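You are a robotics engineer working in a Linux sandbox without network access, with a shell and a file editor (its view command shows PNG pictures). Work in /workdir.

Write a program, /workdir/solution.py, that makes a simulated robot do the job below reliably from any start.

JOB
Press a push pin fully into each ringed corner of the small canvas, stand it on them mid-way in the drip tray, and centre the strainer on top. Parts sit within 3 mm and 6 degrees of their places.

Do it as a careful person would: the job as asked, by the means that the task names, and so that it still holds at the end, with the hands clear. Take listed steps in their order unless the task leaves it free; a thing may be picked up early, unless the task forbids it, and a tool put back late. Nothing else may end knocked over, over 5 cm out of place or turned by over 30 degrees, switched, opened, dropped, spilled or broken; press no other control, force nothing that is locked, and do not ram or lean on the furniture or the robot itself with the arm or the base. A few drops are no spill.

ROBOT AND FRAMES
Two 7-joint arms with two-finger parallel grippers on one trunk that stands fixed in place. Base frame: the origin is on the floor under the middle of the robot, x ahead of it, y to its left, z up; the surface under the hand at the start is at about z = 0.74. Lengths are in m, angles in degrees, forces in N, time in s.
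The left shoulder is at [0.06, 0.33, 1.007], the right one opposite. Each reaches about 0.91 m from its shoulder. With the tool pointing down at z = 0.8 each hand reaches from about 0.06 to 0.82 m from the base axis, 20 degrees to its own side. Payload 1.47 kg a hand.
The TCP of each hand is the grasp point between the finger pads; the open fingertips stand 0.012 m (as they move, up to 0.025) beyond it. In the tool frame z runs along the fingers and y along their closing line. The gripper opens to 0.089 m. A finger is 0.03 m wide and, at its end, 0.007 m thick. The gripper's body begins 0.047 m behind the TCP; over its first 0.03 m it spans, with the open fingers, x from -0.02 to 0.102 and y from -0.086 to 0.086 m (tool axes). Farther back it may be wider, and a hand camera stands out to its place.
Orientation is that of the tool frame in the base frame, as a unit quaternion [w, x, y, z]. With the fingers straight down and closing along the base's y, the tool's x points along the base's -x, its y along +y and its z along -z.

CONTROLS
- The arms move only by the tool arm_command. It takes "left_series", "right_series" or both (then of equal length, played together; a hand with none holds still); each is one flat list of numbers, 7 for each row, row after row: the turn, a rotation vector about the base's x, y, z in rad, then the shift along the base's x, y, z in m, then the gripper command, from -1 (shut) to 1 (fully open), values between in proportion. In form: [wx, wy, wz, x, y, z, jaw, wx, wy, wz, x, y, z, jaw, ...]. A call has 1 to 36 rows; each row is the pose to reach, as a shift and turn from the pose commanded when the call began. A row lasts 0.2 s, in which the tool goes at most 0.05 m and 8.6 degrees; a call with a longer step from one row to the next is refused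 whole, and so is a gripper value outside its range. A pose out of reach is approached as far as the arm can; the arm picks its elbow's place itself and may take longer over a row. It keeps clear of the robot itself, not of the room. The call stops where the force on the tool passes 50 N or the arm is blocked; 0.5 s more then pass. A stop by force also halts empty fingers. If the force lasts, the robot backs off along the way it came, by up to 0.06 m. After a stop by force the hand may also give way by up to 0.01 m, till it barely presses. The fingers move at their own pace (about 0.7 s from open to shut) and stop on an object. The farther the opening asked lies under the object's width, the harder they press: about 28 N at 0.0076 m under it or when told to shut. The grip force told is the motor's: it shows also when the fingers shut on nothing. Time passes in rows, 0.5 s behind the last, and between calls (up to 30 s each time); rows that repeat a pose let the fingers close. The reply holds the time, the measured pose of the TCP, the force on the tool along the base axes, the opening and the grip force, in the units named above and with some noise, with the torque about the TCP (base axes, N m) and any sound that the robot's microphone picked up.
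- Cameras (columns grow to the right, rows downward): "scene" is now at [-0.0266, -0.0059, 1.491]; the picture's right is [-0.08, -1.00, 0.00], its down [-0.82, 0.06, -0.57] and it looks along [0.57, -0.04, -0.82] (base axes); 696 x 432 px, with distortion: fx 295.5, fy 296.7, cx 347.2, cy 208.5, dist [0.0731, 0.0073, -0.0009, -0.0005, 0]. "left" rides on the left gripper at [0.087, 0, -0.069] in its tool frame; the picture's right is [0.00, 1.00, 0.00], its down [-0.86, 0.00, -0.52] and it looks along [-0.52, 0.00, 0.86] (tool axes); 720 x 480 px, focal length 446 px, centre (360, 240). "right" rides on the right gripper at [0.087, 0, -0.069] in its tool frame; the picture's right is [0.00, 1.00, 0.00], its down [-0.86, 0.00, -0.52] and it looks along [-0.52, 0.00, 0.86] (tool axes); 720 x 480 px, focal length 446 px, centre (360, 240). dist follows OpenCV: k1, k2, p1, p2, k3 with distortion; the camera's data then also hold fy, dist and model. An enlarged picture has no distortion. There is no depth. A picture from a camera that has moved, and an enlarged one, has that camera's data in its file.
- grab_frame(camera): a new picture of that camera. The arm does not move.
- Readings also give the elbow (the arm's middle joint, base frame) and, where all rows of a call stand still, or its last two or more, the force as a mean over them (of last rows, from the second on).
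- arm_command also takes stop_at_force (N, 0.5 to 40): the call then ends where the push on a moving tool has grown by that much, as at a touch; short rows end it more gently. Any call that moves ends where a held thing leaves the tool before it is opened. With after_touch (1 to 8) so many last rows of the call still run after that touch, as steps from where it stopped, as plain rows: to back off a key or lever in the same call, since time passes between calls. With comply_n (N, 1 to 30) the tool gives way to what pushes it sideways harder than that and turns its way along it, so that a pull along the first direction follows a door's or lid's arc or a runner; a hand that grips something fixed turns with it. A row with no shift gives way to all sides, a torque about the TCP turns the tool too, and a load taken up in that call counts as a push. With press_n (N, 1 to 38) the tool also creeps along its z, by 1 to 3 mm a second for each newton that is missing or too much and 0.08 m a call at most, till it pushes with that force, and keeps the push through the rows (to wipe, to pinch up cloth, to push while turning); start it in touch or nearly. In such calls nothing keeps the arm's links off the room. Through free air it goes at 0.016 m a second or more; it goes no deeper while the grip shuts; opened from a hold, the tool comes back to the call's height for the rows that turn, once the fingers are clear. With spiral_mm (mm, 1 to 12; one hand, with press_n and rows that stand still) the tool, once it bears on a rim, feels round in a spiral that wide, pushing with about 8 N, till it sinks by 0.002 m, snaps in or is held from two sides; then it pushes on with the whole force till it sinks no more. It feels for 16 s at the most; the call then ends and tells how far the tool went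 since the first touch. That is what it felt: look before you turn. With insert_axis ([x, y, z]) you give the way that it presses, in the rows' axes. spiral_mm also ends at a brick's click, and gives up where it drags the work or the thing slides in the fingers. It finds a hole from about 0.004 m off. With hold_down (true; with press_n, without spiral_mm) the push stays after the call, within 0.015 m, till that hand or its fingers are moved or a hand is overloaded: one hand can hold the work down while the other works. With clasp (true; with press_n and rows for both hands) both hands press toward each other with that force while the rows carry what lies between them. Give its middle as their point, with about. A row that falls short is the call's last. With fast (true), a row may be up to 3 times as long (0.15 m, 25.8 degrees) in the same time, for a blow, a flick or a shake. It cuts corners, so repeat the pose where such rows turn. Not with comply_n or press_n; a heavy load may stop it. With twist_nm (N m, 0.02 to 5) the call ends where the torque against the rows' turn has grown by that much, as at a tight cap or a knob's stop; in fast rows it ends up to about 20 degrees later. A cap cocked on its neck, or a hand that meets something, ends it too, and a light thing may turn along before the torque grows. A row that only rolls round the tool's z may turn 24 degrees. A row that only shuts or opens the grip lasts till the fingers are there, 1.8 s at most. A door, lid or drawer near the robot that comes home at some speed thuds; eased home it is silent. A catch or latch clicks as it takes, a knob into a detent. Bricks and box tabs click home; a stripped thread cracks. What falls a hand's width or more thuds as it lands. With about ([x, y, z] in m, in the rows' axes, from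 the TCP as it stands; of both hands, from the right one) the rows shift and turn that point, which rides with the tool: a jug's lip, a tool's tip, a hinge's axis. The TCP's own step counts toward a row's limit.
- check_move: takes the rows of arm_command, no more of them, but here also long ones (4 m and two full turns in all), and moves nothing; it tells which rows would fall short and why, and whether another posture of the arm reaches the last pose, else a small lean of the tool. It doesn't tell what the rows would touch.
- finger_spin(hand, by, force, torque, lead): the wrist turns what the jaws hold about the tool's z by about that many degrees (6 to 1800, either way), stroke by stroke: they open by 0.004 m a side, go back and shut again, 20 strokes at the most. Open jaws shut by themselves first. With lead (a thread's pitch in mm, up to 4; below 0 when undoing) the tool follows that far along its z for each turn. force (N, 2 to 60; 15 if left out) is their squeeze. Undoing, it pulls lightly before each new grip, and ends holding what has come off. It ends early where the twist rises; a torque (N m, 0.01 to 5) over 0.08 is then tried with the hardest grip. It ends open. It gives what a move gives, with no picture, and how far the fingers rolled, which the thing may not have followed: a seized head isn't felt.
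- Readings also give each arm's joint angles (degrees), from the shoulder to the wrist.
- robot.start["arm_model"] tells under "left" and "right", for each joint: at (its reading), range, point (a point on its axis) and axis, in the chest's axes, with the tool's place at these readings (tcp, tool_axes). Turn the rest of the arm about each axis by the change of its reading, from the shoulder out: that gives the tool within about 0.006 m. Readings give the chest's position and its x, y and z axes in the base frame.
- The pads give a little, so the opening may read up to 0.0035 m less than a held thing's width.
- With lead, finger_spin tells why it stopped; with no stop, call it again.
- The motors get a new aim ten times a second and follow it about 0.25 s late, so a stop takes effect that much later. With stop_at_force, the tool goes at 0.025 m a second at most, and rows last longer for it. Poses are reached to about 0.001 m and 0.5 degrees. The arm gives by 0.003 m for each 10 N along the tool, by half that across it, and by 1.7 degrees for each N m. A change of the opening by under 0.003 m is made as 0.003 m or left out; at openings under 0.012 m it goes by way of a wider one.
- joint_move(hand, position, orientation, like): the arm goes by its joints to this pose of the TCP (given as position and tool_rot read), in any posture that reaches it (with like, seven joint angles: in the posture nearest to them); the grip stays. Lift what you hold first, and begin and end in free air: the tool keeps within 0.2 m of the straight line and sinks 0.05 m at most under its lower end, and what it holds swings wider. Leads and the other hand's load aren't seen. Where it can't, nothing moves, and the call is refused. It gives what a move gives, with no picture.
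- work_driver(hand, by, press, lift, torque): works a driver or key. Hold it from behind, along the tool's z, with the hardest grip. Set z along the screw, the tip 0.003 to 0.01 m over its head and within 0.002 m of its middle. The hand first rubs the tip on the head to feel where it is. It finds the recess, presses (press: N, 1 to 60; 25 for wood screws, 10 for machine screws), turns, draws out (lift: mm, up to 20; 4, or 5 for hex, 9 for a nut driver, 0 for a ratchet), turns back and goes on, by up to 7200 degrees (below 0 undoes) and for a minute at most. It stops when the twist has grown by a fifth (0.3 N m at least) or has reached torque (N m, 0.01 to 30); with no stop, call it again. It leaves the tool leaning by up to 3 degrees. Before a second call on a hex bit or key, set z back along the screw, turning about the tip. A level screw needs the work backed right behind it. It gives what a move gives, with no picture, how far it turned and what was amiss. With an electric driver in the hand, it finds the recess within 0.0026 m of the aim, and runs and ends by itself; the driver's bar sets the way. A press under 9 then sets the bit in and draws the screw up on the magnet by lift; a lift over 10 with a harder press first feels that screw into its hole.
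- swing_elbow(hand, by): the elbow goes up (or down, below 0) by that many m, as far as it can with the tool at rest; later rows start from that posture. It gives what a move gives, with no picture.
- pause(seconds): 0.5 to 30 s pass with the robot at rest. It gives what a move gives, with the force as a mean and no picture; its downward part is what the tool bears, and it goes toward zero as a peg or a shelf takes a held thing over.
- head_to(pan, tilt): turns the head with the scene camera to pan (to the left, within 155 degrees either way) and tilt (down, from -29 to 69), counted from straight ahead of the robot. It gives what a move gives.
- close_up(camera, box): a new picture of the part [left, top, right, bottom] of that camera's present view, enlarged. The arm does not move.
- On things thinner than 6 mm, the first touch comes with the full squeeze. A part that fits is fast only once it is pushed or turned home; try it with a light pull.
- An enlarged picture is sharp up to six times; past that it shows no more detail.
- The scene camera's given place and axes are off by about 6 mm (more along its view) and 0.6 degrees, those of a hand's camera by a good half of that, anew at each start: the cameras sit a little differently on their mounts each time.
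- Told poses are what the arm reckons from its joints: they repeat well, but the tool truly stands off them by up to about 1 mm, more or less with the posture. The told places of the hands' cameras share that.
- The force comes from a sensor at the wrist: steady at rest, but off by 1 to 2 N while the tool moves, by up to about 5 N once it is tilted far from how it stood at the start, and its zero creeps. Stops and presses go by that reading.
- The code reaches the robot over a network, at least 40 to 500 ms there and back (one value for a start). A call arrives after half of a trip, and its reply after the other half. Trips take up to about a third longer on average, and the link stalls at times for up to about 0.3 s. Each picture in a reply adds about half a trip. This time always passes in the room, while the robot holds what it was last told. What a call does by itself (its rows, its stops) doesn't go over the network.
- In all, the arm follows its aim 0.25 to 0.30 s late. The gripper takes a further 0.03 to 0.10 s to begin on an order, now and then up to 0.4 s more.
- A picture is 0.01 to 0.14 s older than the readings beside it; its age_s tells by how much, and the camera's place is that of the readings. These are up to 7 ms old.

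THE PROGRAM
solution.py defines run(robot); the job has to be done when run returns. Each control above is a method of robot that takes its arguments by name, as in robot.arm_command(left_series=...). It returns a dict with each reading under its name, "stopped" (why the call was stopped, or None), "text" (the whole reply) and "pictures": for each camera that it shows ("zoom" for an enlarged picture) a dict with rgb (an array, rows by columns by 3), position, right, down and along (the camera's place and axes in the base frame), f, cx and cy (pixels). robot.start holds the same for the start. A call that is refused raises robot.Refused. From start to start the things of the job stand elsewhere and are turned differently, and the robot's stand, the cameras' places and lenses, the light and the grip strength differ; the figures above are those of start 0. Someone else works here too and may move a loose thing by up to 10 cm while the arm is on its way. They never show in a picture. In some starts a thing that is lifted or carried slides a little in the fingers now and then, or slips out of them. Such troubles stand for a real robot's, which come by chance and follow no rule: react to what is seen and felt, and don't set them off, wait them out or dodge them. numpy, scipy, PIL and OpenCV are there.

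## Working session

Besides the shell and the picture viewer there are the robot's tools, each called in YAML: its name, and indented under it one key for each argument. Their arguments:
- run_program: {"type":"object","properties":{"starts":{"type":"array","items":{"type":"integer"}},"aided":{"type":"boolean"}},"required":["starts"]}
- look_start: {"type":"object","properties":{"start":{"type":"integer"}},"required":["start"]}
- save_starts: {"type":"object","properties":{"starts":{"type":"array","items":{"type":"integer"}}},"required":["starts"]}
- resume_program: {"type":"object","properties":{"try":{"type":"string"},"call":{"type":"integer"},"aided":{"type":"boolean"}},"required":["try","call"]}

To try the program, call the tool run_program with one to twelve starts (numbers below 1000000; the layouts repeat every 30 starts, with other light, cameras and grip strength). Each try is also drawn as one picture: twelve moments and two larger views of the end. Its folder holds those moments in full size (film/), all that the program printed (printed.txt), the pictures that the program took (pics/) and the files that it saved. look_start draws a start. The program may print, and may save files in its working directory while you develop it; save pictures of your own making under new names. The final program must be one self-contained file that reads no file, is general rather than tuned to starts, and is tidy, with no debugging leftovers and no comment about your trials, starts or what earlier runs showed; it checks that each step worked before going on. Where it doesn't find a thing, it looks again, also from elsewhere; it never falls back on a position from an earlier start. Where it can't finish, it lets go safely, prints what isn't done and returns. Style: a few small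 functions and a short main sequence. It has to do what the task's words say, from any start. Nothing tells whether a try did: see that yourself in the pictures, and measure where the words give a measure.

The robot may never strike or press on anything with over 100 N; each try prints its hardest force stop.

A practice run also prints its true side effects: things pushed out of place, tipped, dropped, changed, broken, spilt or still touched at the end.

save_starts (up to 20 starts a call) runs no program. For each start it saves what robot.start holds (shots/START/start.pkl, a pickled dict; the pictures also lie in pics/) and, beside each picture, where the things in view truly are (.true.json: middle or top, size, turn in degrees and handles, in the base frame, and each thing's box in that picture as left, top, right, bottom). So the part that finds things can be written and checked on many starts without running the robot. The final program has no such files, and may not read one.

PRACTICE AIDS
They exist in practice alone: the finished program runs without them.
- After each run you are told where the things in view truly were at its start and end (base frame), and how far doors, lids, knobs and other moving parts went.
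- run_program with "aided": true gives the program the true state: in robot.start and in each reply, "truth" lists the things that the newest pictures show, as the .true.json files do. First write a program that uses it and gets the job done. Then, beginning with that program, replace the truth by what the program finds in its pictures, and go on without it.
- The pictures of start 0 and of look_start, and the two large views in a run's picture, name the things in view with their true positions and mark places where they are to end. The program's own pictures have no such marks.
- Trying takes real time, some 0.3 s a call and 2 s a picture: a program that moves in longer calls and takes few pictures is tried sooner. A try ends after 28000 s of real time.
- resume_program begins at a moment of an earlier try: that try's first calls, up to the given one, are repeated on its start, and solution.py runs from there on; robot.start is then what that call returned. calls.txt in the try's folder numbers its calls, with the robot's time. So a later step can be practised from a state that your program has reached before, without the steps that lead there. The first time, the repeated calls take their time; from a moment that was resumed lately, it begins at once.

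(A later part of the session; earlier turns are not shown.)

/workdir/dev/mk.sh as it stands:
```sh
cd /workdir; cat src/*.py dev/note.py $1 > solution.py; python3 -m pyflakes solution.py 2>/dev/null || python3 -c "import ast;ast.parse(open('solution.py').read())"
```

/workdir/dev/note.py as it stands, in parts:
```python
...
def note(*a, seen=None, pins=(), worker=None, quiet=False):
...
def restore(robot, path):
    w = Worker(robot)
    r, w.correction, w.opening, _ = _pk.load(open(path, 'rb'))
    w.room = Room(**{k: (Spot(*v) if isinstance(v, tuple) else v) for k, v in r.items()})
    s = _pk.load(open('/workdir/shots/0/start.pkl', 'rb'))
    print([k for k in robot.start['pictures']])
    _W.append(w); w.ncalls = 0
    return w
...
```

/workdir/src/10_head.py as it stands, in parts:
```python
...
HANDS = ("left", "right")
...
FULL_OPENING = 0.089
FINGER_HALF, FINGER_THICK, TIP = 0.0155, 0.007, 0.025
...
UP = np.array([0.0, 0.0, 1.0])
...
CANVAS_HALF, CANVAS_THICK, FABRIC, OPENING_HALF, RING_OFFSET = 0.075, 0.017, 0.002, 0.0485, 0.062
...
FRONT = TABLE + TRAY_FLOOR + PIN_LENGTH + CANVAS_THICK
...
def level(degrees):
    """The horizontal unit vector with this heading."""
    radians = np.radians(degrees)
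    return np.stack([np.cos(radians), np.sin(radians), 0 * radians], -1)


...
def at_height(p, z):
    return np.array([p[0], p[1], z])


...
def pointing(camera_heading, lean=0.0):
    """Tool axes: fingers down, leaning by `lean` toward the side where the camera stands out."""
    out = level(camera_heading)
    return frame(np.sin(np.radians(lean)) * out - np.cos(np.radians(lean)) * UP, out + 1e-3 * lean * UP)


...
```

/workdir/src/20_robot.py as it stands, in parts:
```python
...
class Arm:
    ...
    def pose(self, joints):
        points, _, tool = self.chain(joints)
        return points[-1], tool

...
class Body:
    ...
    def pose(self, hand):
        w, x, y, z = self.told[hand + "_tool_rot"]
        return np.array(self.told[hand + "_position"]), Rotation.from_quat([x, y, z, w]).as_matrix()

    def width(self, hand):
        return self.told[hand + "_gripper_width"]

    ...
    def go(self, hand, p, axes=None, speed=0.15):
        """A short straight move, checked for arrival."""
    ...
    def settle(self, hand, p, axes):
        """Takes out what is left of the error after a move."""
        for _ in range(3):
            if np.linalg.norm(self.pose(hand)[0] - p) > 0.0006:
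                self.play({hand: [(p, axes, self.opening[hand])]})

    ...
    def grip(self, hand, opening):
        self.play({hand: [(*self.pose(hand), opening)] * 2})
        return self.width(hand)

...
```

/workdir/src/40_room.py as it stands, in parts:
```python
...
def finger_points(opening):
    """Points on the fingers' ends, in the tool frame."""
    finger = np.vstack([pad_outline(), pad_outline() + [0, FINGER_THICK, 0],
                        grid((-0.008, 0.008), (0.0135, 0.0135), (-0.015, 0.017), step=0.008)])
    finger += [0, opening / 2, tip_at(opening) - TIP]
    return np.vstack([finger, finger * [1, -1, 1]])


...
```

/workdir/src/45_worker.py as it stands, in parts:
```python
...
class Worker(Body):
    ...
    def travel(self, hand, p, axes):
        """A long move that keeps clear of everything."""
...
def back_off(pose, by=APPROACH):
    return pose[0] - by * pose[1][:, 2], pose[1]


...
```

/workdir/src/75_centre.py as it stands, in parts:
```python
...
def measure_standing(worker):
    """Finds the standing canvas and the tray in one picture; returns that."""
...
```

```bash
cd /workdir && grep -n "checkpoint" runs/023_start18/log.txt | cut -c1-80; cat > dev/f7.py <<'EOF'
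def run(robot):
    w = restore(robot, '/workdir/runs/023_start18/centred.pkl')
    s = _pk.load(open('/workdir/shots/18/start.pkl', 'rb'))
    robot.start['pictures'] = {**s['pictures'], **robot.start['pictures']}
    hand = 'right'
    w.opening = {h: FULL_OPENING for h in HANDS}
    measure_standing(w)
    sg = 1
    for off, opening, depth in [(0, .023, .003), (0, .023, .0055), (0, .023, .008), (0, .023, .011), (0, .023, .016),
                                (45, .023, .005), (45, .023, .010), (45, .023, .016), (90, .023, .006), (90, .023, .016), (25, .023, .016), (0, 0, .008)]:
        front = w.room.front
        way = level(front.yaw + 90 * sg)
        axes = pointing(front.yaw + off)
        pts = finger_points(opening) @ axes.T
        pts = pts[pts[:, 2] < pts[:, 2].min() + depth + 1e-4]
        model = (pts @ way).max()
        mid = pts[pts @ way > model - .001].mean(0); mid = at_height(mid - (mid @ way) * way, 0)
        edge = front.place - CANVAS_HALF * way
        end = edge - (model - .004) * way - mid + (TIP - depth) * UP
        start = end - .016 * way
        w.travel(hand, *back_off((start, axes)))
        w.grip(hand, opening)
        w.go(hand, start, axes, speed=.06)
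        w.settle(hand, start, axes)
        w.go(hand, end, axes, speed=.012)
        w.settle(hand, end, axes)
        p = w.pose(hand)[0]; wd = w.width(hand)
        w.go(hand, start, axes, speed=.05)
        w.go(hand, *back_off((start, axes)))
        w.grip(hand, FULL_OPENING)
        measure_standing(w)
        reach = (w.room.front.place - CANVAS_HALF * way - p) @ way
        note('PROBE', off, wd, depth, 'real depth', round(1e3 * (FRONT - p[2] + TIP), 1), 'model', round(1e3 * model, 1), 'real', round(1e3 * reach, 1), 'moved', round(1e3 * (w.room.front.place - front.place) @ way, 1))
        sg = -sg
EOF
sh dev/mk.sh dev/f7.py
```

```text
2:[31 64s r64] checkpoint ready
42:[440 739s r831] checkpoint pins
58:[518 896s r964] checkpoint centred
```

resume_program:
  try: "023_start18"
  call: 518
  aided: true

```text
start 18: the program crashed; ended at 922 s after 13 calls; force stops 0; side effects: none; picture: runs/026_start18/film.png
truly, at the start (base frame, m): small white canvas middle [0.373, -0.049, 0.748], turned 137.0 degrees; pouring strainer middle [0.624, -0.152, 0.757], turned -8.0 degrees; large push pin middle [0.476, 0.164, 0.747], turned -50.0 degrees; large push pin middle [0.534, 0.13, 0.751], turned 94.0 degrees; large push pin middle [0.481, -0.091, 0.747], turned -87.0 degrees; large push pin middle [0.588, -0.026, 0.751], turned -70.0 degrees; canvas leaflet middle [0.501, 0.346, 0.873], turned 1.0 degrees; cork block middle [0.385, 0.097, 0.75], turned 0.0 degrees; drip tray middle [0.605, 0.052, 0.747], turned 0.0 degrees
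truly, at the end (base frame, m): small white canvas middle [0.612, 0.051, 0.764], turned -92.0 degrees; pouring strainer middle [0.624, -0.152, 0.757], turned -8.0 degrees; large push pin middle [0.474, -0.026, 0.747], turned 131.0 degrees; large push pin middle [0.394, 0.055, 0.747], turned 13.0 degrees; large push pin middle [0.465, -0.146, 0.747], turned 3.0 degrees; drip tray middle [0.607, 0.051, 0.747], turned 0.0 degrees; cork block middle [0.385, 0.097, 0.75], turned 0.0 degrees; canvas leaflet middle [0.501, 0.346, 0.873], turned 1.0 degrees; short divider middle [0.855, 0.039, 0.775], turned 0.0 degrees; medium divider middle [0.855, 0.007, 0.775], turned 0.0 degrees; long divider middle [0.855, 0.071, 0.775], turned 0.0 degrees; short divider middle [0.855, -0.025, 0.775], turned 0.0 degrees; medium divider middle [0.855, -0.057, 0.775], turned 0.0 degrees; slotted block middle [0.855, 0.007, 0.751], turned 0.0 degrees
[]
Traceback (most recent call last):
  File "solution.py", line 1993, in run
    w.travel(hand, *back_off((start, axes)))
    ~~~~~~~~^^^^^^^^^^^^^^^^^^^^^^^^^^^^^^^^
  File "solution.py", line 965, in travel
    raise Trouble(f"the {hand} hand can't reach its place")
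<run_path>.Trouble: the right hand can't reach its place
```

```bash
cd /workdir && ls runs/021_start11 runs/023_start22; grep -n "checkpoint" runs/021_start11/log.txt runs/023_start22/log.txt | cut -c1-100; sed -i "s#023_start18#023_start22#; s#shots/18#shots/22#; s#hand = 'right'#hand = 'left'#; s#way = level(front.yaw + 90 \* sg)#yaw = wrap(front.yaw, 90); way = level(yaw + 90 * sg)#; s#pointing(front.yaw + off)#pointing(yaw - off)#" dev/f7.py; sh dev/mk.sh dev/f7.py
```

```text
runs/021_start11:
calls.txt
centred.pkl
film
film.png
log.txt
pics
pins.pkl
printed.txt
ready.pkl
solution.py
stood.pkl

runs/023_start22:
calls.txt
centred.pkl
film
film.png
log.txt
pics
pins.pkl
printed.txt
ready.pkl
solution.py
runs/021_start11/log.txt:1:[34 67s r84] checkpoint ready
runs/021_start11/log.txt:28:[339 493s r623] checkpoint pins
runs/021_start11/log.txt:37:[371 542s r701] checkpoint stood
runs/021_start11/log.txt:41:[386 565s r722] checkpoint centred
runs/023_start22/log.txt:2:[31 59s r63] checkpoint ready
runs/023_start22/log.txt:26:[301 414s r513] checkpoint pins
runs/023_start22/log.txt:41:[376 539s r696] checkpoint centred
```

resume_program:
  try: "023_start22"
  call: 376
  aided: true

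```text
start 22: the program ran to its end; ended at 723 s after 129 calls; force stops 0; side effects: none; picture: runs/027_start22/film.png
truly, at the start (base frame, m): small white canvas middle [0.383, -0.022, 0.748], turned 75.0 degrees; pouring strainer middle [0.648, -0.07, 0.757], turned -116.0 degrees; large push pin middle [0.589, -0.089, 0.747], turned -178.0 degrees; large push pin middle [0.514, -0.026, 0.747], turned -129.0 degrees; large push pin middle [0.299, 0.215, 0.747], turned -52.0 degrees; large push pin middle [0.365, 0.093, 0.747], turned -175.0 degrees; canvas leaflet middle [0.572, 0.378, 0.873], turned 9.0 degrees; cork block middle [0.385, 0.147, 0.75], turned 0.0 degrees; drip tray middle [0.605, 0.102, 0.747], turned 0.0 degrees
truly, at the end (base frame, m): small white canvas middle [0.605, 0.103, 0.773], turned 1.0 degrees; pouring strainer middle [0.648, -0.07, 0.757], turned -116.0 degrees; drip tray middle [0.605, 0.102, 0.747], turned 0.0 degrees; canvas leaflet middle [0.572, 0.378, 0.873], turned 9.0 degrees; cork block middle [0.385, 0.147, 0.75], turned 0.0 degrees; long divider middle [0.855, 0.121, 0.775], turned 0.0 degrees; short divider middle [0.855, 0.089, 0.775], turned 0.0 degrees; medium divider middle [0.855, 0.057, 0.775], turned 0.0 degrees; short divider middle [0.855, 0.025, 0.775], turned 0.0 degrees; slotted block middle [0.855, 0.057, 0.751], turned 0.0 degrees; medium divider middle [0.855, -0.007, 0.775], turned 0.0 degrees
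['left']
```

```bash
cd /workdir && grep PROBE runs/027_start22/log.txt; grep -c . runs/027_start22/log.txt; grep -v "PROBE\|standing" runs/027_start22/log.txt | cut -c1-200
```

```text
[11 554s r337] PROBE 0 0.0223 0.003 real depth 3.3 model 18.5 real 19.1 moved 4.7
[24 570s r347] PROBE 0 0.0232 0.0055 real depth 5.3 model 18.5 real 18.7 moved 4.5
[33 584s r355] PROBE 0 0.0223 0.008 real depth 7.8 model 25.0 real 25.1 moved 4.4
[44 599s r364] PROBE 0 0.0232 0.011 real depth 11.3 model 25.0 real 25.9 moved 4.9
[53 613s r372] PROBE 0 0.0229 0.016 real depth 16.2 model 25.0 real 25.1 moved 4.2
[62 626s r379] PROBE 45 0.0232 0.005 real depth 5.3 model 24.0 real 24.3 moved 3.9
[75 645s r390] PROBE 45 0.0229 0.01 real depth 10.3 model 24.0 real 24.9 moved 4.4
[87 660s r399] PROBE 45 0.0232 0.016 real depth 15.8 model 24.0 real 24.3 moved 3.8
[97 676s r409] PROBE 90 0.0229 0.006 real depth 6.1 model 15.5 real 14.9 moved 3.7
[109 694s r418] PROBE 90 0.0232 0.016 real depth 16.3 model 15.5 real 16.6 moved 4.7
[119 708s r427] PROBE 25 0.0229 0.016 real depth 15.6 model 26.0 real 26.7 moved 4.2
[129 722s r435] PROBE 0 0.0 0.008 real depth 7.9 model 13.5 real 13.0 moved 3.1
25
```

```bash
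cd /workdir && cat dev/t9.py | head -50; cat dev/t15.py
```

```text
exec(open('/workdir/dev/lib.py').read())
import time,sys
def note(*a,**k): pass
def truth_room(s):
    th={}
    for c in ['scene','left','right']:
        for t in json.load(open(f'/workdir/shots/{s}/pics/000_{c}.true.json'))['things']: th[t['name']]=t
    def sp(n,z):
        t=th.get(n); return t and Spot(at_height(t['centre'],TABLE+z),t['yaw'])
    r=Room(sp('small white canvas',CANVAS_THICK),sp('drip tray',.013),sp('pouring strainer',.02),sp('cork block',.02))
    if r.tray is None: r.tray=Spot(at_height(r.cork.world([.22,-.045,0]),.753),r.cork.yaw)
    t=th.get('canvas leaflet')
    if t: r.leaflet=Spot(Spot(at_height(t['centre'],TABLE),t['yaw']).world([0,-.1,0]),t['yaw'])
    return r
class Fake:
    def __init__(s,st): s.start=st
def fake_worker(s):
    w=Worker(Fake(start(s))); w.room=truth_room(s)
    for h in HANDS: w.told[h+'_joint angles']=w.arms[h].solve(*PARKING[h])
    return w
if __name__=='__main__':
  print(start(0)['arm_model']['right']['range'])
  for s in range(30):
    w=fake_worker(s); t=time.time()
    try:
        g,spin,holds,m=plan_turning(w)
    except Trouble as e: print(s,e); continue
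    c=w.room.canvas; w.room.canvas=None
    way=next(lowering_ways(w,[other(g)],[holds[other(g)][1][1,0]]))
    p=lowering(w.room.tray.place,*way[1:])[-1]
    print(s,g,wrap(c.yaw+spin),m[0],way,w.arms[way[0]].solve(*p[:2]).round(),w.arms[way[0]].solve(*holding(m,holds[way[0]])).round(),w.arms[g].solve(*holding(m,holds[g])).round(),round(time.time()-t,1))
exec(open('/workdir/dev/t9.py').read().split("if __name__")[0])
def by_joints(self,hand,q):
    self.told[hand+'_joint angles']=q; p,ax=self.arms[hand].pose(q); x,y,z,w=Rotation.from_matrix(ax).as_quat()
    self.told[hand+'_position']=p; self.told[hand+'_tool_rot']=[w,x,y,z]; self.n+=1
Worker.by_joints=by_joints; Worker.look=lambda *a,**k: None; Worker.grip=lambda *a: None
def pins_of(s):
    th={}
    for c in ['scene','left','right']:
        for t in json.load(open(f'/workdir/shots/{s}/pics/000_{c}.true.json'))['things']:
            if 'pin' in t['name']: th[tuple(t['centre'])]=t
    return list(th.values())
if __name__=='__main__':
  for s in range(30):
    w=Worker(Fake(start(s))); w.n=0; msg=[]
    try:
        for first,targets in SURVEYS:
            for hand in HANDS[::-1]:
                w.take_over(hand)
                for x,y in targets[hand]: w.view_from_above(hand,np.array([x,y,TABLE]),.48,first=first)
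            w.room=truth_room(s)
        n1=w.n
        for hand in HANDS:
            w.take_over(hand); c=w.room.canvas
            w.view_from_above(hand,c.place,.36)
            for off,lean in ((0,5),(90,35),(-90,35)):
                w.view(hand,c.place,.28,[(off*k,lean+more) for k in (1,.7,.4) for more in (0,-15,15)])
        for t in pins_of(s):
          try:
            p=np.array(t['centre']); hand=nearer_hand(p); w.take_over(hand)
            w.view_from_above(hand,p,.22,zoom=4); a=w.pose(hand)[0]+w.pose(hand)[1]@CAMERA_IN_TOOL-p
            for stances in ([(off, lean) for off in (0, 25, -25, 50, -50,75,-75,100,-100) for lean in (0, 62, 10)],[(off, lean) for lean in (60, 5, 50) for off in (60, -60, 35, -35, 90, -90)]):
                w.view(hand,p,.22,stances,zoom=4); msg.append(f'{angle(a,w.pose(hand)[0]+w.pose(hand)[1]@CAMERA_IN_TOOL-p):.0f}')
            msg.append('|')
          except Trouble as e: msg.append(str((p,e)))
        w.park_both()
    except Trouble as e: msg.append(str(e))
    print(s,n1,w.n,*msg)
```

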